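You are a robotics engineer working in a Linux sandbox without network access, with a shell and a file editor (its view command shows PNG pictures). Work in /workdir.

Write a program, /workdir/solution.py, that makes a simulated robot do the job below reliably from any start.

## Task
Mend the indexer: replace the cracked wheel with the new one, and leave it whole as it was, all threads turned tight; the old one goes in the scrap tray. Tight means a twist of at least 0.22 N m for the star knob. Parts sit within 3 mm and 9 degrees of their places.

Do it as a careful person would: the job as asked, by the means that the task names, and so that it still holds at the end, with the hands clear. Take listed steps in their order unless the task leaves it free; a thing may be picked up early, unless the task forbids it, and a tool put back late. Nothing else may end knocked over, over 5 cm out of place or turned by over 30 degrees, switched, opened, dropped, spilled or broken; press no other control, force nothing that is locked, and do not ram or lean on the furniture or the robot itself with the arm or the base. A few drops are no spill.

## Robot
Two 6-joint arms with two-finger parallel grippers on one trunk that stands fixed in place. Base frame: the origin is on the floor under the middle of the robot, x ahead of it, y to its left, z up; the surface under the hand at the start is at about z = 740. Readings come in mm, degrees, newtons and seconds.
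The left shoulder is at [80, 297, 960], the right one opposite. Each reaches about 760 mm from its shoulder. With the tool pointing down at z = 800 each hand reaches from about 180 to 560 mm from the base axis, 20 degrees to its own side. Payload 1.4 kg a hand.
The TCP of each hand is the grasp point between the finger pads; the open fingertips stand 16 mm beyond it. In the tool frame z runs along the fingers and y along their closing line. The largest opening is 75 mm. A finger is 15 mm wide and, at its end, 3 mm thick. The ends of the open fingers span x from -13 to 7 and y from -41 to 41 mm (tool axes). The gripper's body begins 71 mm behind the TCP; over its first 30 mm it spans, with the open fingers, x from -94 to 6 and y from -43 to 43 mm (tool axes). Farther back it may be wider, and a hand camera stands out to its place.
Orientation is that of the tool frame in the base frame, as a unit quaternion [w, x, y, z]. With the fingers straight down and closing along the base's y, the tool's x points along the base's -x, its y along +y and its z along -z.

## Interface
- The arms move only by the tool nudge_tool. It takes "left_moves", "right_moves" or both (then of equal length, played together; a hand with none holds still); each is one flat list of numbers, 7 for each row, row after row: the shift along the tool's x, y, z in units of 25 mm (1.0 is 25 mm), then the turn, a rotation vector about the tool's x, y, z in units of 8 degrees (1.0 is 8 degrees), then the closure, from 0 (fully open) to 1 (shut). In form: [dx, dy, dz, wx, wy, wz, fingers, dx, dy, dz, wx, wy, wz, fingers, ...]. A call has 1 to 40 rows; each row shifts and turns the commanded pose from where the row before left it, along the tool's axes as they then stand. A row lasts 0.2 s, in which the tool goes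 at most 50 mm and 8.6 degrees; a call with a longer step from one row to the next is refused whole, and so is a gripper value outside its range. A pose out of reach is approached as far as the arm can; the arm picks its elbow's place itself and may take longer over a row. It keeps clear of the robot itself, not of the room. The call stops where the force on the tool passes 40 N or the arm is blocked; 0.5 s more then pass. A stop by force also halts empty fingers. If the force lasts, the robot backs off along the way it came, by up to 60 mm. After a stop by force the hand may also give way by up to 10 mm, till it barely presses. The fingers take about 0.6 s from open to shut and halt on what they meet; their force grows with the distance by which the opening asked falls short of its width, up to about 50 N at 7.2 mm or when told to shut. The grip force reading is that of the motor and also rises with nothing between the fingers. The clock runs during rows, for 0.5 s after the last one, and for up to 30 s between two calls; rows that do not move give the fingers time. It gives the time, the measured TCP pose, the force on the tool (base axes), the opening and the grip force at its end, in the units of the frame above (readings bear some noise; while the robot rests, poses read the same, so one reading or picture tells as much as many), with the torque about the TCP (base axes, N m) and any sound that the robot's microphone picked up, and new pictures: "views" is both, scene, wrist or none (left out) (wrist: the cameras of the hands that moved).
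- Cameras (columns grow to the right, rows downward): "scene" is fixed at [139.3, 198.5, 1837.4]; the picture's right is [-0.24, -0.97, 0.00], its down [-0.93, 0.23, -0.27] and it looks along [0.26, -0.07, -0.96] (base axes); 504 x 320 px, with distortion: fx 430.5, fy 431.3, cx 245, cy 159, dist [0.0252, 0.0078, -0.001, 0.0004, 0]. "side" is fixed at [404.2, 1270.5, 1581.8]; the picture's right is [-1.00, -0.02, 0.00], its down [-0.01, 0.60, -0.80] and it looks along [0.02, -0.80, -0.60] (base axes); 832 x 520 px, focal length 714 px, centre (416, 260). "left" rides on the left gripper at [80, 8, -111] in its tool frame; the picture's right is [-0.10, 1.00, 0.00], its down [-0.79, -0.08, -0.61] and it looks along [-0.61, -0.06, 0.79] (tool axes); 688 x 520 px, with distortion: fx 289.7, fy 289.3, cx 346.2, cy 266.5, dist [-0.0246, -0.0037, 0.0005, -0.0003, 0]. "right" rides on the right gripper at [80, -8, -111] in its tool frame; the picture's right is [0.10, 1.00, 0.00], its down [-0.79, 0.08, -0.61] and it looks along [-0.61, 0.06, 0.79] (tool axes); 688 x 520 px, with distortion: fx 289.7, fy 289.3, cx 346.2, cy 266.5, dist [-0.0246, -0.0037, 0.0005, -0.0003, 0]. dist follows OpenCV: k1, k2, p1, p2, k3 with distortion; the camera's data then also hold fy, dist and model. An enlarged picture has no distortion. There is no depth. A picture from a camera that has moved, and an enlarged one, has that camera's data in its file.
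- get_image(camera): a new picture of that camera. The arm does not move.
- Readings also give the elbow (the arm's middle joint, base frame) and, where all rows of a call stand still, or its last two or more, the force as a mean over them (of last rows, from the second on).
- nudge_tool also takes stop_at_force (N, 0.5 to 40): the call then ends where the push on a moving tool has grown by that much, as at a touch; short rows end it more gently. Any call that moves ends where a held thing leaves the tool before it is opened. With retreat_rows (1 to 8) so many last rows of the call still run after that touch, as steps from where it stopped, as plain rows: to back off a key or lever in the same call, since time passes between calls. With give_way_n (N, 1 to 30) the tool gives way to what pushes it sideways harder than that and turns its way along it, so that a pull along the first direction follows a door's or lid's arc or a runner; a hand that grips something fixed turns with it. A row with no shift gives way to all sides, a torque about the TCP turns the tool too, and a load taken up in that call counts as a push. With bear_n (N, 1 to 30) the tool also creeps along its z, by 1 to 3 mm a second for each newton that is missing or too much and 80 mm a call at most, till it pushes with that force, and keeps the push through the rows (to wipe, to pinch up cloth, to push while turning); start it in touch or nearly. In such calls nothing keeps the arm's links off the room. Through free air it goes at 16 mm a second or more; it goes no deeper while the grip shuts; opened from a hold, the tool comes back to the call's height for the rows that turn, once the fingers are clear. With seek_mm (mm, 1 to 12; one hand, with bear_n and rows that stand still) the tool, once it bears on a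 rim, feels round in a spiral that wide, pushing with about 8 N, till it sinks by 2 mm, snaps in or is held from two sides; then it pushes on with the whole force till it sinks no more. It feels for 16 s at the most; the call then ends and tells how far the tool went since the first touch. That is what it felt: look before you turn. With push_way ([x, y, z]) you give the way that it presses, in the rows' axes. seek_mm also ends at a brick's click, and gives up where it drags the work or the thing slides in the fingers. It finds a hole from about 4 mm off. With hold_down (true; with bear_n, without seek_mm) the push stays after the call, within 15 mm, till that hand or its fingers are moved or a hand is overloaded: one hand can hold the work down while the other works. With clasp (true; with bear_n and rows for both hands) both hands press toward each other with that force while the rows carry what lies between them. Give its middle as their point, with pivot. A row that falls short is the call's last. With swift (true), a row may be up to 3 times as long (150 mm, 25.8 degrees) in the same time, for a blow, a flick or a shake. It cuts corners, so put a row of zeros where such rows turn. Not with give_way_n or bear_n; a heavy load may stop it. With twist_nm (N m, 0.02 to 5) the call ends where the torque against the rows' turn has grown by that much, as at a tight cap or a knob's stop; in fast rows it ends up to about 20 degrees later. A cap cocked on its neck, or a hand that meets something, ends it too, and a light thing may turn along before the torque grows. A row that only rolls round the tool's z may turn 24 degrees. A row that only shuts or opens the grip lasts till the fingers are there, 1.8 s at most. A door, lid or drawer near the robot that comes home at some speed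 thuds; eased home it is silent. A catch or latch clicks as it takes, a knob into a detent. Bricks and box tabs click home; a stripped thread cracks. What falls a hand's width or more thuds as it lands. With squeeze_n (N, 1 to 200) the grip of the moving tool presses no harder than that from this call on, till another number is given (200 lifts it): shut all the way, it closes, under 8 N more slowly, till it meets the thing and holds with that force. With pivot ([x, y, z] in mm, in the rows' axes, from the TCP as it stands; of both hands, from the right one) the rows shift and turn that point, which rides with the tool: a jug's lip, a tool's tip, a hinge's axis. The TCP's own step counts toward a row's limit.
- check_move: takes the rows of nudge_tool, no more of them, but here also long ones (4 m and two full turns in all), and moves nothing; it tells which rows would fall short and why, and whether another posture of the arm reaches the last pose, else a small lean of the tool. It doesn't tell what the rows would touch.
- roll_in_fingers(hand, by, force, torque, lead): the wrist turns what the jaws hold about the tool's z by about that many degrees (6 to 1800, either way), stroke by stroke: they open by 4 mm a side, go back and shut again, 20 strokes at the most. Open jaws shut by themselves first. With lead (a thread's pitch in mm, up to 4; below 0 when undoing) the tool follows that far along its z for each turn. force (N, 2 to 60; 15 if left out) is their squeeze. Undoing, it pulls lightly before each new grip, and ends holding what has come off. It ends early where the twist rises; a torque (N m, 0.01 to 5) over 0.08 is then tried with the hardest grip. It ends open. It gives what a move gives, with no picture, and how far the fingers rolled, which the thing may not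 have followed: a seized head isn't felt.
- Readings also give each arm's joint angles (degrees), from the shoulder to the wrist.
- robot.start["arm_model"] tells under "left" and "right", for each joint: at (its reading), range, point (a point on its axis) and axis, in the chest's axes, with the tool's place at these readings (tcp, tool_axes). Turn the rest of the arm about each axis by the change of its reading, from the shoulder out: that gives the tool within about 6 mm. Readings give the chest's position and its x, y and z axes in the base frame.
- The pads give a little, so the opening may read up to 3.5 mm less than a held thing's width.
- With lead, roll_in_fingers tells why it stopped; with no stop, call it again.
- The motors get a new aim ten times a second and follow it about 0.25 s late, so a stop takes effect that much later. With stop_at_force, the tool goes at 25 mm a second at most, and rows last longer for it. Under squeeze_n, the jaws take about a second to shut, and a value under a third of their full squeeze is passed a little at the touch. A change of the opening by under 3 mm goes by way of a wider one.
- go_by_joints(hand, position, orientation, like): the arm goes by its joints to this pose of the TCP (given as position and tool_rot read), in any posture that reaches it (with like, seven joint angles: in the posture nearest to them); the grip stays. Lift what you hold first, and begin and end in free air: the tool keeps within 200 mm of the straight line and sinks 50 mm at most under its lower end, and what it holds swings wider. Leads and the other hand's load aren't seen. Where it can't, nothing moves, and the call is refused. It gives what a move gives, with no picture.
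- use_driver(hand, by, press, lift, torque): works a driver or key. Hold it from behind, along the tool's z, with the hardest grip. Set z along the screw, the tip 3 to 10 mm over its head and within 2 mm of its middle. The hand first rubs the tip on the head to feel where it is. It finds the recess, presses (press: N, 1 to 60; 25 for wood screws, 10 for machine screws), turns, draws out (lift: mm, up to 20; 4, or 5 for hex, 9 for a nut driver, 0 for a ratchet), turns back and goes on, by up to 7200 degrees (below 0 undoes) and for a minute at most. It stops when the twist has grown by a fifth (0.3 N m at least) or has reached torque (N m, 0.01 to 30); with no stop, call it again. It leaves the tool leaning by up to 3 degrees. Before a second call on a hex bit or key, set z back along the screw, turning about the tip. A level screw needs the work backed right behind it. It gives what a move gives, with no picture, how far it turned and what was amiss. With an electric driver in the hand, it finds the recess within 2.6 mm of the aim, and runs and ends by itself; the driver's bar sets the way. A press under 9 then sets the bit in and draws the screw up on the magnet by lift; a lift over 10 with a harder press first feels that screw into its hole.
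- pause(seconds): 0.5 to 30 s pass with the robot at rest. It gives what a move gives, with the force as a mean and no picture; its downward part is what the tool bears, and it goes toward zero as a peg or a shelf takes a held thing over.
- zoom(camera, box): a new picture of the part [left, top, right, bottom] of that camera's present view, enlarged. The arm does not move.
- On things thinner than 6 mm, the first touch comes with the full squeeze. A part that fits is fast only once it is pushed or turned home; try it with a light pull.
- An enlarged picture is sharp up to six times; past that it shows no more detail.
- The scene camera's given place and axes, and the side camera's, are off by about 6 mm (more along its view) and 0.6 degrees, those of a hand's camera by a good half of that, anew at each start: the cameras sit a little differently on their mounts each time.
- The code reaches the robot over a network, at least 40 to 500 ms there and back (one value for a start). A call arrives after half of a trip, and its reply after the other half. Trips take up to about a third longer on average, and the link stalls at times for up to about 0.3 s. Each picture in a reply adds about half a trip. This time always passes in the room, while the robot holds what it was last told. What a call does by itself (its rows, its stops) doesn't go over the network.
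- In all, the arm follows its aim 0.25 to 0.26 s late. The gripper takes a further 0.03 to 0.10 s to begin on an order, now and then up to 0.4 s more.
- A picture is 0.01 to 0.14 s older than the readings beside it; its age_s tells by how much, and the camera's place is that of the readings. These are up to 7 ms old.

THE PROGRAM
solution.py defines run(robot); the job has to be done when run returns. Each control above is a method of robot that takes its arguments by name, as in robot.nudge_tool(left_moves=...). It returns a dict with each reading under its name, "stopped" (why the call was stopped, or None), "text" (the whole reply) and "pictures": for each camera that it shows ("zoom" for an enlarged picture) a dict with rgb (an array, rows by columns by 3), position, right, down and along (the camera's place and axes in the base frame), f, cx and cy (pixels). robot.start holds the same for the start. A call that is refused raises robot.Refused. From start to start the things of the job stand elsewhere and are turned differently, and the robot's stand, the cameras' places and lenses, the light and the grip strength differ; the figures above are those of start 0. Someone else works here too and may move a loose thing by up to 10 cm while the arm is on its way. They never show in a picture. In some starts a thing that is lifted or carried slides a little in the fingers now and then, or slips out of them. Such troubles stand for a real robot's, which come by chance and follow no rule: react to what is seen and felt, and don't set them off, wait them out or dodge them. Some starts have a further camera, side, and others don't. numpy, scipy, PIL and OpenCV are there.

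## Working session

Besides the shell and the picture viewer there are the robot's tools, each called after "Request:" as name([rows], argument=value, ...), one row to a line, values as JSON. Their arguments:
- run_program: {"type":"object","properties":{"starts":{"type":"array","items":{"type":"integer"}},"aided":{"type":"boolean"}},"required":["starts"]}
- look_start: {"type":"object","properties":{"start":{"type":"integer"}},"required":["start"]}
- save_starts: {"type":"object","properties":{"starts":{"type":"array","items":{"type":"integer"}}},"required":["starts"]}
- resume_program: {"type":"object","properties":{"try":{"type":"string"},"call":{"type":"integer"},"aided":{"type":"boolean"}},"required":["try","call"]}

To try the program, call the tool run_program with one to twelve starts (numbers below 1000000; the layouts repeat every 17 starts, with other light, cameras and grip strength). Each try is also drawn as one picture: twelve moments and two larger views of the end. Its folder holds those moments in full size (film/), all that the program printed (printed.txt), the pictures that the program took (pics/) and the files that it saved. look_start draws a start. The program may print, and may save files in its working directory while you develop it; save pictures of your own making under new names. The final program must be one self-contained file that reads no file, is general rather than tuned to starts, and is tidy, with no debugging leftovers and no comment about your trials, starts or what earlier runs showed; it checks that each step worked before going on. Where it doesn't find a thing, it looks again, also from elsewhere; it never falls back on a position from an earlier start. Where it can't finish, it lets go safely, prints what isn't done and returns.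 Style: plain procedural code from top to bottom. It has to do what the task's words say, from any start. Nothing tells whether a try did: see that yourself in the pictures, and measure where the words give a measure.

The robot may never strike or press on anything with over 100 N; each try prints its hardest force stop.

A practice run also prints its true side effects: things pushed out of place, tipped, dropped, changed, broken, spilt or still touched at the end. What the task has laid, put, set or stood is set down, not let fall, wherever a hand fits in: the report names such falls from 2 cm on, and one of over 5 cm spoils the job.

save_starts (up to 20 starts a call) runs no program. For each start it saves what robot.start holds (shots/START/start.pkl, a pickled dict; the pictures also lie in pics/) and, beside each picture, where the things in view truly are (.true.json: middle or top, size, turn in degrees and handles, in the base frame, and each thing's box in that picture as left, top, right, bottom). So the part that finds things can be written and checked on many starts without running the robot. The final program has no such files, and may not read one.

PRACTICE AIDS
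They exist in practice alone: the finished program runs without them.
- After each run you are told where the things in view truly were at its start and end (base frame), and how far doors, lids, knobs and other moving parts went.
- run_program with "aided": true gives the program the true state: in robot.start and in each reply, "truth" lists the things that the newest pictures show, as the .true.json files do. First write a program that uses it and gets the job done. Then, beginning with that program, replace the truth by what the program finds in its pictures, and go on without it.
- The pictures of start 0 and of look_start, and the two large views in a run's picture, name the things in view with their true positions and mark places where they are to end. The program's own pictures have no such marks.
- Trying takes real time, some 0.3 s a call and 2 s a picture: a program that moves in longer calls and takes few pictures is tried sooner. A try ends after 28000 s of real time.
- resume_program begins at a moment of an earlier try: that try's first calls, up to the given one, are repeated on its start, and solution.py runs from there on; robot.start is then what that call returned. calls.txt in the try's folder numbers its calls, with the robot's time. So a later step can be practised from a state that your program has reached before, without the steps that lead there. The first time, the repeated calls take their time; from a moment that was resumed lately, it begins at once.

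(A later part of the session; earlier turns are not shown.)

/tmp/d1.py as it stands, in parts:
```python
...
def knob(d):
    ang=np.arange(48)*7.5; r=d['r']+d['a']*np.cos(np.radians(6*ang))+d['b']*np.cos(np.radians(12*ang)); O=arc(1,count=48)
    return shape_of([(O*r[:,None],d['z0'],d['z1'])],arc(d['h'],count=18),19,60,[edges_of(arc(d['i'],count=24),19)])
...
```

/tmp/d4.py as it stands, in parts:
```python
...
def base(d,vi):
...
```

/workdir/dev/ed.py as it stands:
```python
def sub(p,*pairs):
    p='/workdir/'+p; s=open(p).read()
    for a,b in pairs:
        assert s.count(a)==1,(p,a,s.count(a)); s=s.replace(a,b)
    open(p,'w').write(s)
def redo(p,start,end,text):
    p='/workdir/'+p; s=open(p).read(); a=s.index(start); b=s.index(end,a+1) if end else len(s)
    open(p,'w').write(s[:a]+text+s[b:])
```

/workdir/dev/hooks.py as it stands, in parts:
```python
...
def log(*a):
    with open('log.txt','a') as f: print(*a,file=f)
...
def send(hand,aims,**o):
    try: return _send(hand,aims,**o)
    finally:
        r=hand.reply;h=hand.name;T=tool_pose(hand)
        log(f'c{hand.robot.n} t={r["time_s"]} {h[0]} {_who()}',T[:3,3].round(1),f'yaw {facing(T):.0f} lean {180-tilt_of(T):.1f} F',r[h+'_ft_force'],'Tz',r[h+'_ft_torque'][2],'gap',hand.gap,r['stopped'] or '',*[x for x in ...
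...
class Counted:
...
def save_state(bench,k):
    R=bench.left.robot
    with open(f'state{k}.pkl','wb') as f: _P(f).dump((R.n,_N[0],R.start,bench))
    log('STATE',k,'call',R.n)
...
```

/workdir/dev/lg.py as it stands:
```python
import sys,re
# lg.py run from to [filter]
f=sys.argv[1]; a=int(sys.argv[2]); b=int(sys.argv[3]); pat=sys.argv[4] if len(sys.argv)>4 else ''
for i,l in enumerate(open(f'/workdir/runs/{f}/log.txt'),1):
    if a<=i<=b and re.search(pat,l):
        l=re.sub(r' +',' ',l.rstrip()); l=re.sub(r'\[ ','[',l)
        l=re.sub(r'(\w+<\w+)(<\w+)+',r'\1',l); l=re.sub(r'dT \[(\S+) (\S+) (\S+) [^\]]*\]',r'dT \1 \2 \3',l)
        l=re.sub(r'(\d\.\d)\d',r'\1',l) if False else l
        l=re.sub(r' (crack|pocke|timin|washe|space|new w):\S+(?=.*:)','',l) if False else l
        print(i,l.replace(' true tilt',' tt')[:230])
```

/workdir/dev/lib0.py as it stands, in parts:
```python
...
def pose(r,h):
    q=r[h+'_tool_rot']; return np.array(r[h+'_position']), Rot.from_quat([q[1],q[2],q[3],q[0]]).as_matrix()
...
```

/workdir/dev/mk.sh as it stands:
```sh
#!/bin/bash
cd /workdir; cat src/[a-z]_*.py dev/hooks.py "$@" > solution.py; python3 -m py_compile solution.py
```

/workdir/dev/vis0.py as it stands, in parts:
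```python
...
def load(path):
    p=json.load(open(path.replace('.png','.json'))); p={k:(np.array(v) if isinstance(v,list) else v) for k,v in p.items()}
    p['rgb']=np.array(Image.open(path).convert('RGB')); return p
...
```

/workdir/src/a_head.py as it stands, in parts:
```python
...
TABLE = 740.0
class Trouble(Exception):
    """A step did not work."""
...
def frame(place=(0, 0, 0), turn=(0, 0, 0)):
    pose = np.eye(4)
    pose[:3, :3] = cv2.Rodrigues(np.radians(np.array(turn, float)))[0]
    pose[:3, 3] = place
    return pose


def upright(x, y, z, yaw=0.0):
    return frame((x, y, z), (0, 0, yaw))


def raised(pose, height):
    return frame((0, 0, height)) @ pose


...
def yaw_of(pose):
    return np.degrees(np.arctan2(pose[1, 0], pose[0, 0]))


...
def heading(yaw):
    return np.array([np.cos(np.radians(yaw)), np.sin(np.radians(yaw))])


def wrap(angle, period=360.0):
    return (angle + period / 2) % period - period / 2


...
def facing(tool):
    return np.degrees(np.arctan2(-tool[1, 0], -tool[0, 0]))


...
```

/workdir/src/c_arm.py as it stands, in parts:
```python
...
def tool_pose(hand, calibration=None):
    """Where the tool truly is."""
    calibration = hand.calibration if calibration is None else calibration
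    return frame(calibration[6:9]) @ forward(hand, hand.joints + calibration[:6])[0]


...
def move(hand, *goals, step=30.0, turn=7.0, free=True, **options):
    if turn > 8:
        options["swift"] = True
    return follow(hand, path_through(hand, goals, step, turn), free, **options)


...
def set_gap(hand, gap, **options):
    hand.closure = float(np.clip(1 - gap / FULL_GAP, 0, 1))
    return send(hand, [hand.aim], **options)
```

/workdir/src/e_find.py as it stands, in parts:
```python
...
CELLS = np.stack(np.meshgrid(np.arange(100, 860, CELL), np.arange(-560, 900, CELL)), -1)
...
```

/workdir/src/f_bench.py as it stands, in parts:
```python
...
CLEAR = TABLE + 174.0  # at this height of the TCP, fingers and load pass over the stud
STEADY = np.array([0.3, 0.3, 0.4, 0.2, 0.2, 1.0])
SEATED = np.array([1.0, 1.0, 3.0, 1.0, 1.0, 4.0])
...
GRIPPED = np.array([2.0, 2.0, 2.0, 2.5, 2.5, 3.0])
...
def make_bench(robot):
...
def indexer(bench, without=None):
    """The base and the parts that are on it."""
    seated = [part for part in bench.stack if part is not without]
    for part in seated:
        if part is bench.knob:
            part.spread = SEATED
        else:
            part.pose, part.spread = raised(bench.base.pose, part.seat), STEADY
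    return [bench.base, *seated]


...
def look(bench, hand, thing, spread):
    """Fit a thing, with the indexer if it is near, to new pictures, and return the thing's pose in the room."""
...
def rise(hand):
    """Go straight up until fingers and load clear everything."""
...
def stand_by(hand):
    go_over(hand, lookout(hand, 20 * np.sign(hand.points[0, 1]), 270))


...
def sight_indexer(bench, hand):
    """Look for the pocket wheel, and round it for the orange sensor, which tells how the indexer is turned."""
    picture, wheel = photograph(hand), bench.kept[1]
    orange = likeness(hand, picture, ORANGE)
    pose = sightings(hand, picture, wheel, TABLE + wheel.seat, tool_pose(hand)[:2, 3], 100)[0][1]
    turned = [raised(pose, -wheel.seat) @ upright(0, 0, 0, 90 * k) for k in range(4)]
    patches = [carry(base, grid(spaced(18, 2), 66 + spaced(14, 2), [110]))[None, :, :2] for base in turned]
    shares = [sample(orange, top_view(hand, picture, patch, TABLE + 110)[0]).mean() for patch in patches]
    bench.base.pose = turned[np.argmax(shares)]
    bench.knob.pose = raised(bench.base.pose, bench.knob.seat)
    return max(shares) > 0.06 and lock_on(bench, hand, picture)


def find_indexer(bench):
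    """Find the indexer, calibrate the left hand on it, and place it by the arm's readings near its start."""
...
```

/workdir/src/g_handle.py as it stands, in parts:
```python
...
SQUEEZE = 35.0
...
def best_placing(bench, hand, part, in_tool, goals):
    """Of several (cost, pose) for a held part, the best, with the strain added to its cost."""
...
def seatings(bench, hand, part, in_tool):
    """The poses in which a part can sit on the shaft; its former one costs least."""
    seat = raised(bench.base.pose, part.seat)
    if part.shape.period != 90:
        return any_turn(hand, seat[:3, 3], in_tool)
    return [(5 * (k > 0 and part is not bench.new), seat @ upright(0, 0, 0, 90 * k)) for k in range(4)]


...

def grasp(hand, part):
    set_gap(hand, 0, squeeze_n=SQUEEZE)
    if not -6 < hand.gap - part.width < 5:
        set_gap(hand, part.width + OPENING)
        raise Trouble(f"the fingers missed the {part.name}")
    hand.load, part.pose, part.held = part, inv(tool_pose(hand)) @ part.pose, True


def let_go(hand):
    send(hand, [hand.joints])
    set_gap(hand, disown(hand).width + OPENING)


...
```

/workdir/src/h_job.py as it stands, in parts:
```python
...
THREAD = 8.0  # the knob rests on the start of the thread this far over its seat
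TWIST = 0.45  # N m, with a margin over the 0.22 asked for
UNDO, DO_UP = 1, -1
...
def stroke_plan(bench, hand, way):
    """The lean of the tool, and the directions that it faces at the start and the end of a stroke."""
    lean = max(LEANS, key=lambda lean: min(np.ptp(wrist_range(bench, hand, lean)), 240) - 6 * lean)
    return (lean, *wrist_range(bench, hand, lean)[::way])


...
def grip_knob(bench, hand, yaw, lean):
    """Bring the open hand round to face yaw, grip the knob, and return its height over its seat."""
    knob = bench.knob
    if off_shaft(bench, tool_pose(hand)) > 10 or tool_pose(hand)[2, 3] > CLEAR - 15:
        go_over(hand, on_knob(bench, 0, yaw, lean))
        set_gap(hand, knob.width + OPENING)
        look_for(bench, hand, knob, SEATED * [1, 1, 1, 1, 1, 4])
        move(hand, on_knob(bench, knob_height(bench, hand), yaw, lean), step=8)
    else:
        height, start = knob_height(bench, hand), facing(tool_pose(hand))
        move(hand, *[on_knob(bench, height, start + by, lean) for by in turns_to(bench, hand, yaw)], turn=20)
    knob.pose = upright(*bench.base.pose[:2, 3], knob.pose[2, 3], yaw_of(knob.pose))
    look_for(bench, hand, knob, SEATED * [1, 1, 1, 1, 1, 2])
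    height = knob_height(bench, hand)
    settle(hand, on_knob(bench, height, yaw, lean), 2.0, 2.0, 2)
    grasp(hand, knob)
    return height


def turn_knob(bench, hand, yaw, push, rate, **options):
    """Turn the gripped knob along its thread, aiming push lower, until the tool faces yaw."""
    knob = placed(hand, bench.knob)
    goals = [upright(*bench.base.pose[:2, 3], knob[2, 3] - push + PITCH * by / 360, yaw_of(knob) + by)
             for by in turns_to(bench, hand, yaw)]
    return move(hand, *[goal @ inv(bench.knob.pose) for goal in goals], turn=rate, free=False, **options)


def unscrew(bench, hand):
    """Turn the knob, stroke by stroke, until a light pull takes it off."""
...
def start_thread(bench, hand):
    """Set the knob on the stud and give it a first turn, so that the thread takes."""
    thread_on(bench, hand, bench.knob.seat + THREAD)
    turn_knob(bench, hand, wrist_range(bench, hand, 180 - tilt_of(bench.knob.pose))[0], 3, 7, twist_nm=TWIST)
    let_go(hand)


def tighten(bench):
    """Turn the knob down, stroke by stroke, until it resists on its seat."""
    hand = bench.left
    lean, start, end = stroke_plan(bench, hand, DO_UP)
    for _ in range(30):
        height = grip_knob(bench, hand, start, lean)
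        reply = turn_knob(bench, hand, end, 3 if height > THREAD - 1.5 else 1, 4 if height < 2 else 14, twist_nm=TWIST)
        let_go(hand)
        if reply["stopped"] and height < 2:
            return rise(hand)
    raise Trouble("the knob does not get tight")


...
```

```bash
cd /workdir && python3 dev/lg.py 017_start42 18 200 | sed -E 's/ (index|crack|pocke|timin|washe):[0-9.]+\/[0-9]+//g' | cut -c1-200 | tail -32
```

```text
24  pause [0.27, 0.19, -0.11]
25 c22 t=55.7 l move<turn_knob [479.7 107. 874.2] yaw -131 lean 0.3 F [-7.2, 5.1, 0.4] Tz -0.11 gap 38.8
26  pause [0.02, -0.07, -0.1]
27 c24 t=58.8 l move<turn_knob [480. 108.2 874.2] yaw -128 lean 0.3 F [-8.3, 4.1, -0.5] Tz -0.11 gap 38.8
28  pause [-0.06, -0.21, -0.1]
29 c26 t=61.8 l move<turn_knob [479.5 106.8 874.2] yaw -126 lean 0.3 F [-7.2, 4.3, -0.2] Tz -0.13 gap 38.8
30  pause [0.0, 0.01, -0.07]
31 c28 t=64.8 l move<turn_knob [480.6 109.3 874.3] yaw -122 lean 0.3 F [-7.2, 3.9, -1.2] Tz -0.13 gap 38.8
32  pause [0.05, -0.11, -0.11]
33 c30 t=67.9 l move<turn_knob [479.6 106.9 874.4] yaw -119 lean 0.3 F [-7.2, 4.7, -0.1] Tz -0.13 gap 38.8
34  pause [-0.14, -0.09, -0.08]
35 c32 t=71.0 l move<turn_knob [480.5 109.3 874.1] yaw -116 lean 0.3 F [-7.9, 4.3, 0.6] Tz -0.14 gap 38.8
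36  pause [0.01, -0.11, -0.09]
37 c34 t=74.1 l move<turn_knob [479.5 107.1 874.4] yaw -113 lean 0.2 F [-7.1, 4.5, -0.1] Tz -0.16 gap 38.8
38  pause [-0.12, 0.17, -0.12]
39 c36 t=79.4 l move<turn_knob [481.1 107.4 875. ] yaw 86 lean 1.2 F [4.6, -1.5, 0.1] Tz -0.06 gap 38.8
40 c37 t=80.6 l let_go [481. 108.4 874.5] yaw 86 lean 1.2 F [-2.9, 0.0, -0.5] Tz 0.1 gap 38.8
41 c38 t=81.9 l set_gap<let_go [481.3 108.9 874.5] yaw 86 lean 1.2 F [-1.5, -0.1, -0.7] Tz 0.06 gap 58.9
42 c39 t=83.7 l move<grip_knob [480.5 108.4 874.5] yaw 87 lean 0.3 F [7.6, -3.0, 0.3] Tz -0.04 gap 58.9
43  fit10 look<look_for dT 0.67 0.85 0.26 star :0.87/194 [480.25 107.24 858.27 100.18 0.12] ERR [-0.1 0.3 -0.2] 0.1 tt 0
44 c42 t=87.6 l move<settle [481.1 107.2 877.4] yaw 87 lean 0.2 F [-4.1, 0.7, -1.5] Tz -0.05 gap 58.9
45 c43 t=89.5 l set_gap<grasp [479.5 107.6 877.5] yaw 87 lean 0.4 F [-4.8, 0.8, 0.3] Tz -0.02 gap 38.9
46 c45 t=105.0 l move<turn_knob [479.9 106.5 878.3] yaw -136 lean 1.0 F [7.8, -4.9, 2.5] Tz 0.17 gap 38.9
47 c46 t=106.2 l let_go<tighten [479.6 106.5 877.9] yaw -137 lean 1.0 F [4.0, -2.6, 0.4] Tz 0.09 gap 38.9
48 c47 t=107.6 l set_gap<let_go [479.6 106.6 877.8] yaw -137 lean 1.0 F [1.5, -0.6, 0.5] Tz 0.01 gap 58.6
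49 c48 t=111.5 l move<grip_knob [479. 105.6 878. ] yaw 86 lean 0.1 F [6.2, -2.6, 0.7] Tz -0.09 gap 58.6
50  fit11 look<look_for dT -0.64 -0.21 0.25 star :0.90/205 [480.36 107.21 857.49 -123.54 0.1 ] ERR [0.1 0.2 -0. ] -1.7 tt 0
51 c51 t=115.7 l move<settle [480.6 107.1 874.8] yaw 88 lean 0.2 F [3.3, -0.5, 0.7] Tz -0.01 gap 58.6
52 c52 t=117.0 l move<settle [480.1 108.6 875.2] yaw 88 lean 0.1 F [-1.0, 0.3, -2.0] Tz 0.05 gap 58.6
53 c53 t=119.0 l set_gap<grasp [481.2 108.2 875.5] yaw 87 lean 0.2 F [-3.1, 0.6, 1.1] Tz 0.13 gap 39.8
54 TROUBLE the star knob slipped out of the left hand
55 c55 t=134.8 l move<turn_knob [474.8 82.3 876.8] yaw -107 lean 5.0 F [-6.7, 4.5, -1.9] Tz -0.05 gap 0.0 stopped in row 18 (left hand): the held thing left the tool; the commanded pose is now the mea
```

```bash
cd /workdir && f() { sed -E 's/ (crack|washe):[0-9.]+\/[0-9]+//g; s/; the commanded pose.*//' | cut -c1-210; }; python3 dev/lg.py 017_start0 1 300 | tail -28 | f; echo; python3 dev/lg.py 017_start13 1 300 | tail -16 | f; echo; python3 dev/lg.py 017_start7 1 300 | tail -12 | f
```

```text
88 c93 t=189.6 l move<settle [424.4 162.5 897.3] yaw -14 lean 0.9 F [1.1, -0.1, -0.1] Tz 0.0 gap 39.8
89  fit23 look<check_load dT -0.61 -0.79 -0.59 star :0.85/153 index:0.85/152 pocke:0.88/190 timin:0.91/102 [424.89 161.24 878.4 -135.06 0.05] in [-0.99 -0.03 18.34] ERR [0.5 -0.6 -1.1] -0.9 tt 0
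90 c96 t=193.0 l move<settle [423.5 162. 895.4] yaw -13 lean 0.7 F [4.3, -2.2, 0.9] Tz 0.02 gap 39.8
91 c97 t=194.2 l move<settle [423.3 162.4 895.4] yaw -13 lean 0.7 F [-1.7, 0.7, -1.4] Tz 0.0 gap 39.8
92 c98 t=195.4 l move<settle [423.4 161.5 895.4] yaw -14 lean 0.8 F [-0.3, 0.1, -1.2] Tz 0.03 gap 39.8
93  fit24 look<check_load dT -0.16 0.19 -0.23 star :0.86/154 index:0.84/151 pocke:0.89/196 timin:0.96/104 [424.29 161.21 876.85 -135.16 0.22] in [-0.99 -0.06 18.35] ERR [0.9 -0.6 -0.6] -1.0 tt 0
94 c101 t=198.8 l move<settle [423.1 162.1 895.4] yaw -13 lean 0.6 F [-2.5, 1.8, -2.1] Tz 0.0 gap 39.8
95 c102 t=200.0 l move<settle [425.4 161.4 897.4] yaw -13 lean 1.2 F [-2.6, 1.1, -1.5] Tz -0.02 gap 39.8
96 c103 t=201.2 l move<settle [422.9 161.6 895.2] yaw -13 lean 0.6 F [4.6, -1.1, 0.8] Tz 0.01 gap 39.8
97  fit25 look<check_load dT -0.32 -0.06 -0.25 star :0.87/156 index:0.79/145 pocke:0.88/196 timin:0.97/105 [423.63 161.14 876.66 -135.16 0.3 ] in [-0.97 -0.06 18.34] ERR [0.3 -0.7 -0.8] -1.0 tt 0
98 c106 t=204.7 l move<settle [422.3 162.9 894.9] yaw -13 lean 0.6 F [-2.4, 0.6, -2.4] Tz 0.02 gap 39.8
99 c107 t=205.9 l move<settle [422.5 162.8 894.6] yaw -13 lean 0.5 F [-4.5, 2.1, -2.2] Tz -0.02 gap 39.8
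100 c108 t=207.1 l move<settle [425.6 161.6 897.6] yaw -13 lean 1.2 F [-3.7, 1.7, -2.3] Tz -0.01 gap 39.8
101  fit26 look<check_load dT 0.74 -0.32 0.3 star :0.89/159 index:0.94/162 pocke:0.89/187 timin:0.96/113 [427.65 160.74 879.61 -134.96 0.61] in [-0.99 -0.05 18.36] ERR [0.2 -0.1 -0.9] -0.8 tt 1
102 c111 t=210.8 l move<settle [422.5 162.3 894.9] yaw -13 lean 0.5 F [3.4, -1.8, -0.1] Tz 0.01 gap 39.8
103 c112 t=212.0 l move<settle [427.1 161.4 899.8] yaw -13 lean 1.4 F [-2.7, 1.2, -1.6] Tz 0.0 gap 39.8
104 c113 t=213.1 l move<settle [426.9 160.4 899.2] yaw -13 lean 1.4 F [3.0, -1.4, 0.7] Tz 0.04 gap 39.8
105  fit27 look<check_load dT -0.64 0.66 -0.42 star :0.87/157 index:0.92/158 pocke:0.89/188 timin:0.98/116 [427.58 160.54 880.41 -134.95 0.57] in [-1.05 -0.04 18.42] ERR [1.1 -0.3 -1.1] -0.8 tt 1
106 c116 t=216.7 l move<settle [422.2 163.5 894.9] yaw -13 lean 0.4 F [4.1, -2.4, 1.2] Tz 0.0 gap 39.8
107 c117 t=217.9 l move<settle [425.4 161.6 897.9] yaw -13 lean 1.1 F [-3.7, 2.2, -2.2] Tz 0.0 gap 39.8
108 c118 t=219.1 l move<settle [423.6 161.7 895.4] yaw -13 lean 0.7 F [0.2, 0.5, 1.4] Tz -0.05 gap 39.8
109  fit28 look<check_load dT 0.8 -0.02 0.81 star :0.86/154 index:0.87/155 pocke:0.88/189 timin:0.94/107 [425.57 161.21 877.9 -134.98 0.16] in [-1.02 -0.07 18.38] ERR [1.2 -0.7 -0.6] -0.8 tt 0
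110 c121 t=223.6 l move<slide_down [426.8 160.7 889.8] yaw -13 lean 1.6 F [3.4, -0.4, 7.0] Tz 0.04 gap 39.8
111  fit29 look<check_load dT -0.44 0.01 0.4 star :0.89/159 index:0.90/157 pocke:0.88/189 timin:0.95/108 [427.75 160.23 871.95 -134.99 0.88] in [-0.95 -0.05 18.3 ] ERR [1.2 -0.6 -1.6] -0.8 tt 1
112 c124 t=229.9 l move<slide_down [425.8 160.6 890.8] yaw -16 lean 1.7 F [-7.2, 2.6, -1.3] Tz 0.03 gap 39.8
113 c125 t=231.6 l move<slide_down [426.7 160.9 890. ] yaw -14 lean 1.7 F [1.7, -0.8, 6.1] Tz -0.07 gap 39.7
114  fit30 look<check_load dT -0.89 -1.3 0.46 star :0.89/159 index:0.90/161 pocke:0.89/191 timin:0.96/107 [427.2 159.11 872.22 -135.62 0.92] in [-0.92 -0.08 18.3 ] ERR [0.6 -0.8 -1.3] -0.5 tt 1
115 TROUBLE the star knob sticks on the shaft

164 c186 t=409.9 l set_gap<let_go [357.5 27.6 877.7] yaw -152 lean 0.7 F [0.1, 0.0, 0.0] Tz -0.02 gap 58.9
165 c187 t=413.6 l move<grip_knob [357. 28.2 878.9] yaw 70 lean 0.1 F [5.5, -3.1, 0.3] Tz -0.05 gap 58.9
166  fit34 look<look_for dT -0.31 -0.06 -0.19 star :0.89/204 index:0.85/133 pocke:0.87/187 timin:0.91/91 [357.77 27.77 857.71 -137.69 0.32] ERR [0.2 0.2 0.2] -0.0 tt 0
167 c190 t=417.4 l move<settle [360.2 26.5 877.8] yaw 71 lean 0.7 F [0.8, -0.5, 1.7] Tz 0.0 gap 58.9
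168 c191 t=418.6 l move<settle [355.1 28.6 876. ] yaw 70 lean 0.7 F [-4.7, 3.0, -0.5] Tz 0.05 gap 58.9
169 c192 t=420.4 l set_gap<grasp [357.1 27.2 876.1] yaw 70 lean 0.3 F [-4.7, 4.0, 0.2] Tz 0.04 gap 39.5
170 c194 t=434.8 l move<turn_knob [355.4 26. 876.2] yaw -117 lean 2.9 F [-1.2, 0.9, 0.0] Tz 0.05 gap 38.4 stopped in row 17 (left hand): the torque grew by the amount asked
171 c195 t=435.8 l let_go<tighten [355.3 26. 876.2] yaw -117 lean 2.9 F [-1.1, 2.0, 0.5] Tz 0.01 gap 38.4
172 c196 t=437.0 l set_gap<let_go [354.6 26.3 876.3] yaw -117 lean 2.8 F [-2.8, 3.0, -1.8] Tz -0.06 gap 58.4
173 c197 t=438.6 l move<rise [355.4 25.8 911.4] yaw -117 lean 2.6 F [-0.8, 1.6, -3.0] Tz -0.01 gap 58.4
174 STATE 4 call 197
175 c198 t=445.6 l travel<go_over [355.5 26.4 912.8] yaw 30 lean 0.7 F [-5.8, 4.4, -1.0] Tz -0.02 gap 58.4
176 c199 t=446.6 l set_gap<grip_knob [356. 26.5 913.1] yaw 30 lean 0.7 F [-6.0, 4.0, -1.7] Tz -0.03 gap 58.4
177  fit35 look<look_for dT -0.86 -0.42 0.69 star :0.34/76 index:0.76/164 pocke:0.53/128 timin:0.42/30 [353.92 24.41 857.32 41.81 2.35] ERR [-3.7 -2.7 -0.2] -4.5 tt 0
178  fit36 look<look_for dT -0.03 0.01 0.02 star :0.31/71 index:0.79/171 pocke:0.52/127 timin:0.42/30 [354.6 24.26 857. 42.33 2.31] ERR [-3. -2.9 -0.5] -4.0 tt 0
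179 TROUBLE the star knob is not where it was

183 c204 t=445.0 l move<grip_knob [380.5 175.7 874. ] yaw 51 lean 0.2 F [0.4, 0.8, 3.4] Tz 0.03 gap 58.6
184  fit38 look<look_for dT 0.29 0.3 0.04 star :0.88/196 index:0.67/116 pocke:0.87/181 timin:0.50/48 [383.06 175.2 857.12 61.73 0.38] ERR [0.3 0.3 -0.4] 0.5 tt 0
185 c207 t=448.4 l move<settle [383.9 174.5 877.4] yaw 51 lean 0.4 F [-3.2, 1.7, -1.7] Tz 0.04 gap 58.6
186 c208 t=450.2 l set_gap<grasp [382.8 175.3 877.5] yaw 51 lean 0.1 F [-2.4, 1.0, -0.3] Tz 0.0 gap 38.7
187  pause0 [-0.05, 0.03, 0.01] twist 0.45 {'name': 'star knob', 'centre': [382.0, 173.0, 867.0], 'size': [41.0, 41.0, 19.0], 'yaw': 120.0, 'tilt': 0, 'foot_top_z': [857.0, 877.0]}
188 c210 t=454.1 l move<turn_knob [382.7 175.1 877.4] yaw 46 lean 0.3 F [-0.2, 0.9, 0.2] Tz 0.12 gap 38.8 stopped in row 5 (left hand): the torque grew by the amount asked
189  pause1 [-0.12, -0.15, 0.04]
190 c212 t=456.8 l let_go [382.9 175.1 877.4] yaw 46 lean 0.2 F [0.4, -0.1, 1.0] Tz 0.03 gap 38.7
191 c213 t=458.0 l set_gap<let_go [383. 175.4 877.4] yaw 46 lean 0.2 F [0.0, 0.3, 0.4] Tz -0.02 gap 58.5
192 c214 t=459.6 l move<grip_knob [382.1 173.9 874.7] yaw 2 lean 0.1 F [-5.4, 2.7, -0.8] Tz 0.04 gap 58.5
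193  fit39 look<look_for dT -0.26 0.74 -1.45 star :0.89/195 index:0.40/66 pocke:0.93/204 timin:0.60/58 [383.27 174.91 857.1 61.39 0.24] ERR [0.4 -0. -0.4] 1.2 tt 0
194 TROUBLE the indexer is not seen where it should be
```

```bash
cd /workdir && python3 - <<'E'
import pickle,glob,numpy as np
np.set_printoptions(precision=2,suppress=True,linewidth=200)
for run in ['017_start0','017_start7','017_start13','016_start0']:
    fs=sorted(glob.glob(f'runs/{run}/fit*.pkl'))
    print(run)
    for f in (fs[18:] if run=='017_start0' else fs[2::8]):
        d=pickle.load(open(f,'rb')); h=d['hand']
        print(f[-7:-4],'fr',h['friction'],'j',h['joints'],'aim-j',h['aim']-h['joints'])
E
ls runs | tr '\n' ' '; sed -n 1,12p dev/e5.py | cut -c1-200
```

```text
017_start0
019 fr [0.23 1.22 0.74 0.55 0.58 0.89] j [  27.23   23.5    97.9    56.08   88.57 -104.58] aim-j [-0.23 -1.22  0.72 -0.53 -0.58 -0.91]
020 fr [0.21 1.23 0.77 0.58 0.57 0.86] j [  27.16   23.52   97.52   56.34   88.49 -104.91] aim-j [-0.2  -1.26  0.88 -0.67 -0.55 -0.83]
021 fr [0.21 1.18 0.93 0.67 0.57 0.86] j [ 14.87  21.15  94.06  62.16  89.25 103.91] aim-j [ 0.03 -1.06 -1.08  0.77  0.11  0.43]
022 fr [0.22 1.14 0.75 0.55 0.57 0.74] j [20.02 34.19 73.71 68.74 88.18  5.71] aim-j [ 0.22  1.09 -0.57  0.43 -0.55 -0.62]
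023 fr [0.22 1.14 0.76 0.56 0.57 0.75] j [20.05 34.25 78.07 64.18 88.12  6.31] aim-j [-0.24  0.24 -0.11  0.09 -0.18  0.  ]
024 fr [0.24 1.14 0.85 0.56 0.57 0.75] j [20.11 34.22 78.4  63.86 88.12  6.25] aim-j [-0.14  0.08 -0.99  0.25  0.05  0.03]
025 fr [0.24 1.14 0.83 0.57 0.6  0.75] j [20.21 34.33 78.24 64.08 88.32  6.35] aim-j [-0.17 -0.05  0.74  0.59  0.   -0.  ]
026 fr [0.23 1.16 0.99 0.64 0.57 0.75] j [20.08 34.19 77.75 64.02 88.36  6.34] aim-j [-0.24  0.12 -0.92  0.68 -0.54  0.03]
027 fr [0.24 1.16 0.9  0.64 0.58 0.75] j [20.19 34.22 77.39 64.24 88.39  6.34] aim-j [-0.15  0.1   1.14 -0.64 -0.59 -0.08]
028 fr [0.24 1.15 0.77 0.64 0.56 0.75] j [20.16 34.39 78.   64.12 88.23  6.31] aim-j [-0.26  1.12  0.71  0.1  -0.52 -0.1 ]
029 fr [0.24 1.15 0.77 0.64 0.56 0.75] j [20.2  34.44 79.27 61.99 88.31  6.35] aim-j [-0.07  1.73  1.71 -1.24  0.03 -0.1 ]
030 fr [0.24 1.15 0.77 0.64 0.56 0.75] j [20.37 34.37 79.4  61.79 88.69  6.04] aim-j [-0.5   1.89  1.54 -1.14 -0.92  0.97]
017_start7
003 fr [0.26 1.12 0.72 0.46 0.51 0.51] j [ 30.01  23.44  84.29  72.46  90.18 -63.72] aim-j [ 0.17 -1.14  0.71 -0.47  0.43 -0.51]
011 fr [0.28 1.22 0.86 0.62 0.55 0.75] j [  30.66   12.76  113.4    48.21   90.24 -101.  ] aim-j [ 0.28  1.17  0.8  -0.58  0.09  0.69]
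019 fr [0.25 1.16 0.83 0.72 0.58 0.93] j [  30.52   12.    112.77   49.41   90.13 -100.36] aim-j [-0.25 -1.11  0.75 -0.76 -0.59 -0.9 ]
027 fr [0.22 1.21 0.89 0.72 0.6  0.96] j [ 15.35  12.21 112.07  50.12  90.18 106.72] aim-j [ 0.21 -1.3   1.03 -0.82 -0.59  1.1 ]
035 fr [0.21 1.17 0.84 0.63 0.59 0.94] j [ 15.35  12.28 113.68  48.33  90.38 106.79] aim-j [ 0.19 -1.14  0.76 -0.59  0.57  0.92]
017_start13
003 fr [0.32 1.16 0.82 0.53 0.58 0.67] j [ 48.82  35.27  66.39  78.33  90.   -64.43] aim-j [ 0.32  1.22 -0.92  0.66 -0.58 -0.67]
011 fr [0.36 1.3  0.9  0.55 0.59 0.86] j [  47.49   28.74   91.89   59.54   87.6  -106.27] aim-j [-0.36 -1.32  0.94 -0.5  -0.61 -0.82]
019 fr [0.36 1.34 0.74 0.58 0.59 0.96] j [ 35.76  28.97  83.11  68.9   87.92 105.29] aim-j [-0.02 -1.57 -0.52  0.55 -0.08  0.08]
027 fr [0.25 1.24 0.83 0.57 0.55 0.84] j [ 35.78  29.37  89.34  61.75  87.73 104.33] aim-j [ 0.25 -1.36  1.21 -0.83  0.52  0.9 ]
035 fr [0.29 1.21 0.62 0.38 0.5  0.86] j [36.38 34.84 73.96 72.16 88.27 65.91] aim-j [-0.29  1.11 -0.56  0.12  0.33  0.26]
016_start0
058 fr [0.18 1.51 0.94 0.72 0.68 0.57] j [19.83 34.45 74.16 68.55 88.43  6.43] aim-j [ 0.01 -1.44 -1.06  0.9  -0.08  0.01]
066 fr [0.33 1.44 0.87 0.63 0.8  0.7 ] j [  27.71   21.95   95.79   59.02   89.45 -105.71] aim-j [ 0.02 -0.03 -0.05 -0.51 -0.01  0.09]
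074 fr [0.32 1.27 0.92 0.65 0.84 0.72] j [  6.05  50.24  83.73  43.06  88.72 -98.8 ] aim-j [ 0.05  1.22  0.93 -0.55 -0.1   0.6 ]
082 fr [0.27 1.36 0.72 0.52 0.82 0.68] j [20.43 37.37 85.58 53.29 88.95  4.37] aim-j [-0.09 -1.4  -0.76  0.55 -0.    0.03]
090 fr [0.21 1.29 1.01 0.59 0.63 0.73] j [21.43 33.9  76.88 64.77 88.72 -6.9 ] aim-j [-0.09 -1.08 -0.09 -0.45 -0.18 -0.02]
098 fr [0.23 1.14 0.92 0.65 0.61 0.66] j [ -0.88  18.02 130.01  29.49  88.56  14.21] aim-j [ 0.36  1.1   0.86 -0.64  0.13  0.22]
106 fr [0.18 1.02 0.99 0.66 0.58 0.53] j [-18.83  22.77 129.94  25.07  88.26  -4.54] aim-j [-0.05  0.86  1.02 -0.63 -0.54  0.32]
114 fr [0.3  1.04 0.97 0.67 0.65 0.52] j [-18.99   5.22 113.69  58.13  89.04  -4.49] aim-j [-0.04 -1.03 -1.02  0.73  0.02 -0.15]
122 fr [0.4  0.93 0.8  0.58 0.65 0.53] j [19.92 36.21 78.49 62.23 88.48  6.4 ] aim-j [ 0.15  1.2   0.97 -0.54 -0.77 -0.09]
130 fr [0.35 0.92 0.91 0.71 0.65 0.59] j [ -5.72  29.62 109.94  37.22  88.66 -20.85] aim-j [ 0.33  1.    0.95 -0.77 -0.67 -0.06]
138 fr [0.3  1.17 0.87 0.61 0.69 0.68] j [-5.16 45.61 82.45 49.39 88.85 -5.48] aim-j [ 0.36  1.15  0.93 -0.66 -0.12  0.13]
146 fr [0.26 1.33 0.84 0.53 0.68 0.56] j [20.23 35.12 77.27 64.7  89.12  4.96] aim-j [ 0.01  0.1  -0.23  0.19  0.05  0.25]
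154 fr [0.21 0.86 0.98 0.45 0.63 0.47] j [-43.72  28.55 110.44  42.37  87.46   0.81] aim-j [-0.15 -0.73 -0.6   0.18  0.   -0.15]
002_start16 003_start2 004_start0 005_start0 006_start0 006_start13 006_start5 007_start0 007_start5 008_start0 009_start0 010_start0 011_start17 011_start18 011_start19 011_start20 011_start21 011_start22 011_start23 011_start24 011_start25 012_start26 012_start27 012_start28 012_start29 012_start30 012_start31 012_start32 012_start33 013_start0 013_start13 014_start0 015_start0 016_start0 017_start0 017_start13 017_start34 017_start42 017_start7 def world(robot):
    T=truth(robot.start); base=Record(name='base',shape=BASE,pose=tpose(T['indexer base']),held=False,spread=np.zeros(6))
    P={}
    for n,s,z in [('cracked wheel',WHEEL,50),('wheel spacer',SPACER,69),('pocket wheel',WHEEL,81),('timing cam',CAM,100),('clamp washer',WASHER,110),('star knob',KNOB,118)]:
        P[n]=Record(name=n,shape=s,pose=raised(base.pose,z),held=False,spread=np.array([.3,.3,.3,0,0,1.5]),seat=z)
    return base,P
def first_fix(L,base,P):
    c=base.pose[:3,3]; yaw=yaw_of(base.pose)
    g=pointing_down(c+[0,0,200],yaw); move(L,raised(tool_pose(L),-20),g)
    print('cam',calibrate_camera(L),L.calibration)
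    pic=photograph(L); th=[base,*P.values()]
    best=[]
```

```bash
cd /workdir && python3 - <<'E'
import sys; sys.path.insert(0,'dev')
from ed import *
sub('src/f_bench.py',
('''STEADY = np.array([0.3, 0.3, 0.4, 0.2, 0.2, 1.0])''','''STEADY = np.array([0.3, 0.3, 0.5, 0.2, 0.2, 2.5])'''),
('''    """The base and the parts that are on it."""
''','''    """The base and the parts that are on it, each turned as last seen within its play on the shaft."""
'''),
('''            part.pose, part.spread = raised(bench.base.pose, part.seat), STEADY
''','''            play = 0 if part.pose is None else wrap(yaw_of(part.pose) - yaw_of(bench.base.pose), 90)
            part.pose = bench.base.pose @ upright(0, 0, part.seat, np.clip(play, -6, 6) * (part.shape.period > 0))
            part.spread = STEADY * [1, 1, 1, 1, 1, part.shape.period > 0]
'''),
('''    bench.knob.pose = raised(bench.base.pose, bench.knob.seat)
''','''    for part in bench.stack:
        part.pose = raised(bench.base.pose, part.seat)
'''))
sub('src/g_handle.py',('''def grasp(hand, part):
    set_gap(hand, 0, squeeze_n=SQUEEZE)''','''def grasp(hand, part, squeeze=SQUEEZE):
    set_gap(hand, 0, squeeze_n=squeeze)'''))
sub('src/h_job.py',('TWIST = 0.45 ','TWIST = 0.32 '),('''    grasp(hand, knob)
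''','''    grasp(hand, knob, 60)
'''),
('''        reply = turn_knob(bench, hand, end, 3 if height > THREAD - 1.5 else 1, 4 if height < 2 else 14, twist_nm=TWIST)
        let_go(hand)
        if reply["stopped"] and height < 2:
            return rise(hand)
''','''        reply = turn_knob(bench, hand, end, 3 if height > THREAD - 1.5 else 1, 4 if height < 1.2 else 14, twist_nm=TWIST)
        let_go(hand)
        if "torque" in (reply["stopped"] or "") and abs(wrap(facing(tool_pose(hand)) - start)) < 9:
            if height > 1:
                raise Trouble("the knob is stuck short of its seat")
            return rise(hand)
'''))
E
cat > dev/knob1.py <<'E'
import os
TRIES=3
def truerr(bench):
    a,b=_TR['star knob'][1],_TR['indexer base'][1]
    return f"TRUE off {np.array(a['centre'][:2])-b['centre'][:2]} foot {a['foot_top_z'][0]} tilt {a['tilt']} yaw {a['yaw']} base {b['centre']} {b['yaw']}"
def peek(bench,hand,tag):
    p=look(bench,hand,bench.knob,GRIPPED if bench.knob.held else SEATED)
    log('  ##',tag,(p[:3,3]-bench.base.pose[:3,3]).round(1),truerr(bench)); return p
def run(robot):
    bench=make_bench(Counted(robot)); _B[0]=bench; hand=bench.left; knob=bench.knob; R=hand.robot
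    n=int(os.getcwd().split('start')[-1])
    stand_by(bench.right); find_indexer(bench); bench.off_board=np.full(CELLS.shape[:2],300,np.float32)
    save_state(bench,1)
    if n<34:
        unscrew(bench,hand); save_state(bench,2)
        goal=best_placing(bench, hand, knob, knob.pose, seatings(bench, hand, knob, knob.pose))[1]; foot=raised(goal,-118)
        for k,(way,r) in enumerate([(0,2.5),(20,2.5),(100,3.5),(120,3.5),(200,3),(220,3),(290,4.5),(310,4.5)]):
            off=frame((*heading(way)*r,0))
            move(hand,off@raised(foot,150)@inv(knob.pose),step=10)
            move(hand,off@raised(foot,130)@inv(knob.pose),step=5,free=False)
            p=peek(bench,hand,f'trial {k} before')
            if p[2,3]<TABLE+129.5: pass
            elif (k+n)%2:
                send(hand,[hand.aim]*3,bear_n=8,seek_mm=6); hand.aim=hand.joints
                peek(bench,hand,'seek')
            else:
                ways=np.arange(0,1081,30); rr=3.5*np.sin(np.pi*ways/1080)
                move(hand,*[frame((*heading(w)*q,0))@raised(foot,129.5)@inv(knob.pose) for w,q in zip(ways,rr)],raised(foot,124)@inv(knob.pose),step=1.8,free=False)
                peek(bench,hand,'spiral')
            for a in range(3):
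                before=tool_pose(hand)
                move(hand,raised(before,12),step=5,free=False,stop_at_force=11)
                if tool_pose(hand)[2,3]-before[2,3]>6: break
                log('  ## engaged'); turn_knob(bench,hand,facing(tool_pose(hand))+30,-1,7,twist_nm=0.3)
            else: break
        start_thread(bench,hand); bench.stack.append(knob); save_state(bench,3)
    tighten(bench); save_state(bench,4)
    lean,start,end=stroke_plan(bench,hand,DO_UP)
    for tw in ((0.6,0.9,1.3,2.0) if n>=42 else ()):
        grip_knob(bench,hand,start-40,lean); log('  ##',tw,truerr(bench))
        turn_knob(bench,hand,start-65,0,3,twist_nm=tw)
        log('   pause1',R.pause(seconds=1)['left_ft_torque'])
        let_go(hand)
    grip_knob(bench,hand,start-90,lean); log('  ##',truerr(bench))
    for k in range(7):
        turn_knob(bench,hand,start-90+2*(k+1),0,2); log('   pause',R.pause(seconds=0.5)['left_ft_torque'])
    peek(bench,hand,'end')
    let_go(hand); rise(hand)
E
dev/mk.sh dev/knob1.py; cat dev/off.py
```

```text
# offline helpers
import sys,glob,pickle,io
exec(''.join(open(f).read() for f in sorted(glob.glob('/workdir/src/[a-z]_*.py'))))
np.set_printoptions(precision=2,suppress=True,linewidth=220)
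from PIL import Image
def load_fit(path,before=False):
    d=pickle.load(open(path,'rb')); hand=Record(**{'hue':None,**d['hand']}); hand.reply=d['reading']
    if before: hand.calibration=d['cal0']; hand.doubt=d['doubt0']
    pics=[prepared(hand,{**p,'rgb':cv2.imdecode(p['png'],1)}) for p in d['pictures']]
    return hand,pics,d['things']
def overlay(hand,picture,things,scale=1):
    im=cv2.resize(picture['rgb'],None,fx=scale,fy=scale,interpolation=cv2.INTER_CUBIC); poses=in_camera(hand,things)
    for k in range(len(things)):
        e=visible_edges(picture,things,poses,k)
        if len(e)<4: continue
        uv,n=pixels_and_normals(picture,poses[k],e); d,g=nearest_edge(picture,uv,n,3)
        for q,a,b in zip(uv,d,g): cv2.circle(im,tuple(int(t) for t in np.round(((q+.5)*scale-.5)*8)),8,(0,255,0) if abs(a)<1.2 and b>2.5 else (255,0,0),-1,cv2.LINE_AA,3)
    return im
def mont(ims,cols,path='/tmp/m.jpg'):
    h=max(i.shape[0] for i in ims); w=max(i.shape[1] for i in ims); W=np.zeros((h*((len(ims)+cols-1)//cols),w*cols,3),np.uint8)
    for i,im in enumerate(ims): W[(i//cols)*h:][:im.shape[0],(i%cols)*w:][:,:im.shape[1]]=im
    Image.fromarray(W).save(path,quality=90)
def p6(T): return np.r_[T[:3,3],yaw_of(T),tilt_of(T)]
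def load_snap(path):
    d=pickle.load(open(path,'rb')); hand,pics,_=load_fit(path); return hand,pics[0],d.get('truth')
def tpose(t): return upright(t['centre'][0],t['centre'][1],t['foot_top_z'][0],t['yaw'])
```

Request:
run_program(starts=[0,13,7,34,42], aided=true)

```text
start 0: the program ran to its end; ended at 444 s after 229 calls; force stops 0; side effects: none; picture: runs/018_start0/film.png
truly, at the start (base frame, mm): indexer base middle [424.0, 162.0, 806.0], turned -104.0 degrees; new wheel middle [401.0, 530.0, 753.0], turned -135.0 degrees; pocket wheel middle [424.0, 162.0, 830.0], turned -104.0 degrees; timing cam middle [424.0, 162.0, 845.0], turned -104.0 degrees; clamp washer middle [424.0, 162.0, 854.0], turned -104.0 degrees; star knob middle [424.0, 162.0, 867.0], turned -104.0 degrees; cracked wheel middle [424.0, 162.0, 799.0], turned -104.0 degrees; scrap tray top [449.0, -80.0, 744.0], turned -88.0 degrees; scrap tray middle [449.0, -80.0, 754.0], turned -88.0 degrees; spares tray middle [426.0, 502.0, 745.0], turned -100.0 degrees
truly, at the end (base frame, mm): indexer base middle [424.0, 162.0, 806.0], turned -104.0 degrees; new wheel middle [401.0, 530.0, 753.0], turned -135.0 degrees; pocket wheel middle [424.0, 162.0, 830.0], turned -103.0 degrees; timing cam middle [424.0, 162.0, 845.0], turned -103.0 degrees; clamp washer middle [424.0, 162.0, 854.0], turned -103.0 degrees; star knob middle [424.0, 162.0, 868.0], turned 129.0 degrees; cracked wheel middle [424.0, 162.0, 799.0], turned -104.0 degrees; scrap tray top [449.0, -80.0, 744.0], turned -88.0 degrees; scrap tray middle [449.0, -80.0, 754.0], turned -88.0 degrees; indexer leaflet middle [717.0, 188.0, 873.0], turned -108.0 degrees; spares tray middle [426.0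, 502.0, 745.0], turned -100.0 degrees

start 13: the program crashed; ended at 211 s after 95 calls; force stops 0; side effects: sw knob is still touched; picture: runs/018_start13/film.png
truly, at the start (base frame, mm): indexer base middle [358.0, 26.0, 806.0], turned -141.0 degrees; new wheel middle [351.0, 265.0, 753.0], turned 15.0 degrees; pocket wheel middle [358.0, 26.0, 830.0], turned -141.0 degrees; timing cam middle [358.0, 26.0, 845.0], turned -141.0 degrees; clamp washer middle [358.0, 26.0, 854.0], turned -141.0 degrees; star knob middle [358.0, 26.0, 867.0], turned -141.0 degrees; cracked wheel middle [358.0, 26.0, 799.0], turned -141.0 degrees; scrap tray top [406.0, -250.0, 744.0], turned -79.0 degrees; scrap tray middle [406.0, -250.0, 754.0], turned -79.0 degrees; spares tray middle [384.0, 263.0, 745.0], turned -78.0 degrees; indexer leaflet middle [664.0, -6.0, 873.0], turned -88.0 degrees
truly, at the end (base frame, mm): indexer base middle [358.0, 26.0, 806.0], turned -141.0 degrees; new wheel middle [351.0, 265.0, 753.0], turned 15.0 degrees; pocket wheel middle [358.0, 26.0, 830.0], turned -141.0 degrees; timing cam middle [358.0, 26.0, 845.0], turned -141.0 degrees; clamp washer middle [358.0, 26.0, 854.0], turned -141.0 degrees; star knob middle [358.0, 26.0, 875.0], turned 180.0 degrees; cracked wheel middle [358.0, 26.0, 799.0], turned -141.0 degrees; scrap tray top [406.0, -250.0, 744.0], turned -79.0 degrees; spares tray middle [384.0, 263.0, 745.0], turned -78.0 degrees; scrap tray middle [406.0, -250.0, 754.0], turned -79.0 degrees; indexer leaflet middle [664.0, -6.0, 873.0], turned -88.0 degrees
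Traceback (most recent call last):
  File "solution.py", line 1608, in run
    peek(bench,hand,'seek')
    ~~~~^^^^^^^^^^^^^^^^^^^
  File "solution.py", line 1590, in peek
    p=look(bench,hand,bench.knob,GRIPPED if bench.knob.held else SEATED)
  File "solution.py", line 819, in look
    raise Trouble("the indexer is not seen where it should be")
<run_path>.Trouble: the indexer is not seen where it should be

start 7: the program ran to its end; ended at 536 s after 257 calls; force stops 0; side effects: none; picture: runs/018_start7/film.png
truly, at the start (base frame, mm): indexer base middle [382.0, 173.0, 806.0], turned -67.0 degrees; new wheel middle [513.0, 410.0, 753.0], turned -85.0 degrees; pocket wheel middle [382.0, 173.0, 830.0], turned -67.0 degrees; timing cam middle [382.0, 173.0, 845.0], turned -67.0 degrees; clamp washer middle [382.0, 173.0, 854.0], turned -67.0 degrees; star knob middle [382.0, 173.0, 867.0], turned -67.0 degrees; cracked wheel middle [382.0, 173.0, 799.0], turned -67.0 degrees; scrap tray top [453.0, -140.0, 744.0], turned -83.0 degrees; scrap tray middle [453.0, -140.0, 754.0], turned -83.0 degrees; spares tray middle [505.0, 409.0, 745.0], turned -85.0 degrees
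truly, at the end (base frame, mm): indexer base middle [383.0, 176.0, 806.0], turned -68.0 degrees; new wheel middle [513.0, 410.0, 753.0], turned -85.0 degrees; pocket wheel middle [383.0, 176.0, 830.0], turned -64.0 degrees; timing cam middle [383.0, 176.0, 844.0], turned -64.0 degrees; clamp washer middle [384.0, 176.0, 853.0], turned -66.0 degrees; star knob middle [383.0, 176.0, 867.0], turned 131.0 degrees; cracked wheel middle [383.0, 176.0, 799.0], turned -67.0 degrees; scrap tray top [453.0, -140.0, 744.0], turned -83.0 degrees; spares tray middle [505.0, 409.0, 745.0], turned -85.0 degrees; scrap tray middle [453.0, -140.0, 754.0], turned -83.0 degrees; indexer leaflet middle [794.0, 181.0, 873.0], turned -89.0 degrees

start 34: the program ran to its end; ended at 100 s after 61 calls; force stops 0; side effects: none; picture: runs/018_start34/film.png
truly, at the start (base frame, mm): indexer base middle [424.0, 162.0, 806.0], turned -104.0 degrees; new wheel middle [401.0, 530.0, 753.0], turned -135.0 degrees; pocket wheel middle [424.0, 162.0, 830.0], turned -104.0 degrees; timing cam middle [424.0, 162.0, 845.0], turned -104.0 degrees; clamp washer middle [424.0, 162.0, 854.0], turned -104.0 degrees; star knob middle [424.0, 162.0, 867.0], turned -104.0 degrees; cracked wheel middle [424.0, 162.0, 799.0], turned -104.0 degrees; scrap tray top [449.0, -80.0, 744.0], turned -88.0 degrees; scrap tray middle [449.0, -80.0, 754.0], turned -88.0 degrees; spares tray middle [426.0, 502.0, 745.0], turned -100.0 degrees
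truly, at the end (base frame, mm): indexer base middle [424.0, 162.0, 806.0], turned -104.0 degrees; new wheel middle [401.0, 530.0, 753.0], turned -135.0 degrees; pocket wheel middle [424.0, 162.0, 830.0], turned -100.0 degrees; timing cam middle [424.0, 162.0, 844.0], turned -100.0 degrees; clamp washer middle [424.0, 162.0, 853.0], turned -100.0 degrees; star knob middle [424.0, 162.0, 867.0], turned 160.0 degrees; cracked wheel middle [424.0, 162.0, 799.0], turned -103.0 degrees; scrap tray top [449.0, -80.0, 744.0], turned -88.0 degrees; scrap tray middle [449.0, -80.0, 754.0], turned -88.0 degrees; indexer leaflet middle [717.0, 188.0, 873.0], turned -108.0 degrees; spares tray middle [426.0, 502.0, 745.0], turned -100.0 degrees

start 42: the program ran to its end; ended at 196 s after 98 calls; force stops 0; side effects: none; picture: runs/018_start42/film.png
truly, at the start (base frame, mm): indexer base middle [481.0, 110.0, 806.0], turned -124.0 degrees; new wheel middle [571.0, 470.0, 753.0], turned -77.0 degrees; pocket wheel middle [481.0, 110.0, 830.0], turned -124.0 degrees; timing cam middle [481.0, 110.0, 845.0], turned -124.0 degrees; clamp washer middle [481.0, 110.0, 854.0], turned -124.0 degrees; star knob middle [481.0, 110.0, 867.0], turned -124.0 degrees; cracked wheel middle [481.0, 110.0, 799.0], turned -124.0 degrees; scrap tray top [550.0, -134.0, 744.0], turned -73.0 degrees; scrap tray middle [550.0, -134.0, 754.0], turned -73.0 degrees
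truly, at the end (base frame, mm): indexer base middle [483.0, 110.0, 806.0], turned -125.0 degrees; new wheel middle [571.0, 470.0, 753.0], turned -77.0 degrees; pocket wheel middle [483.0, 110.0, 830.0], turned -121.0 degrees; timing cam middle [483.0, 110.0, 844.0], turned -121.0 degrees; clamp washer middle [482.0, 110.0, 853.0], turned -125.0 degrees; star knob middle [483.0, 110.0, 867.0], turned 83.0 degrees; cracked wheel middle [483.0, 110.0, 799.0], turned -123.0 degrees; scrap tray top [550.0, -134.0, 744.0], turned -73.0 degrees; scrap tray middle [550.0, -134.0, 754.0], turned -73.0 degrees; indexer leaflet middle [853.0, 78.0, 873.0], turned -69.0 degrees; spares tray middle [572.0, 478.0, 745.0], turned -55.0 degrees
```

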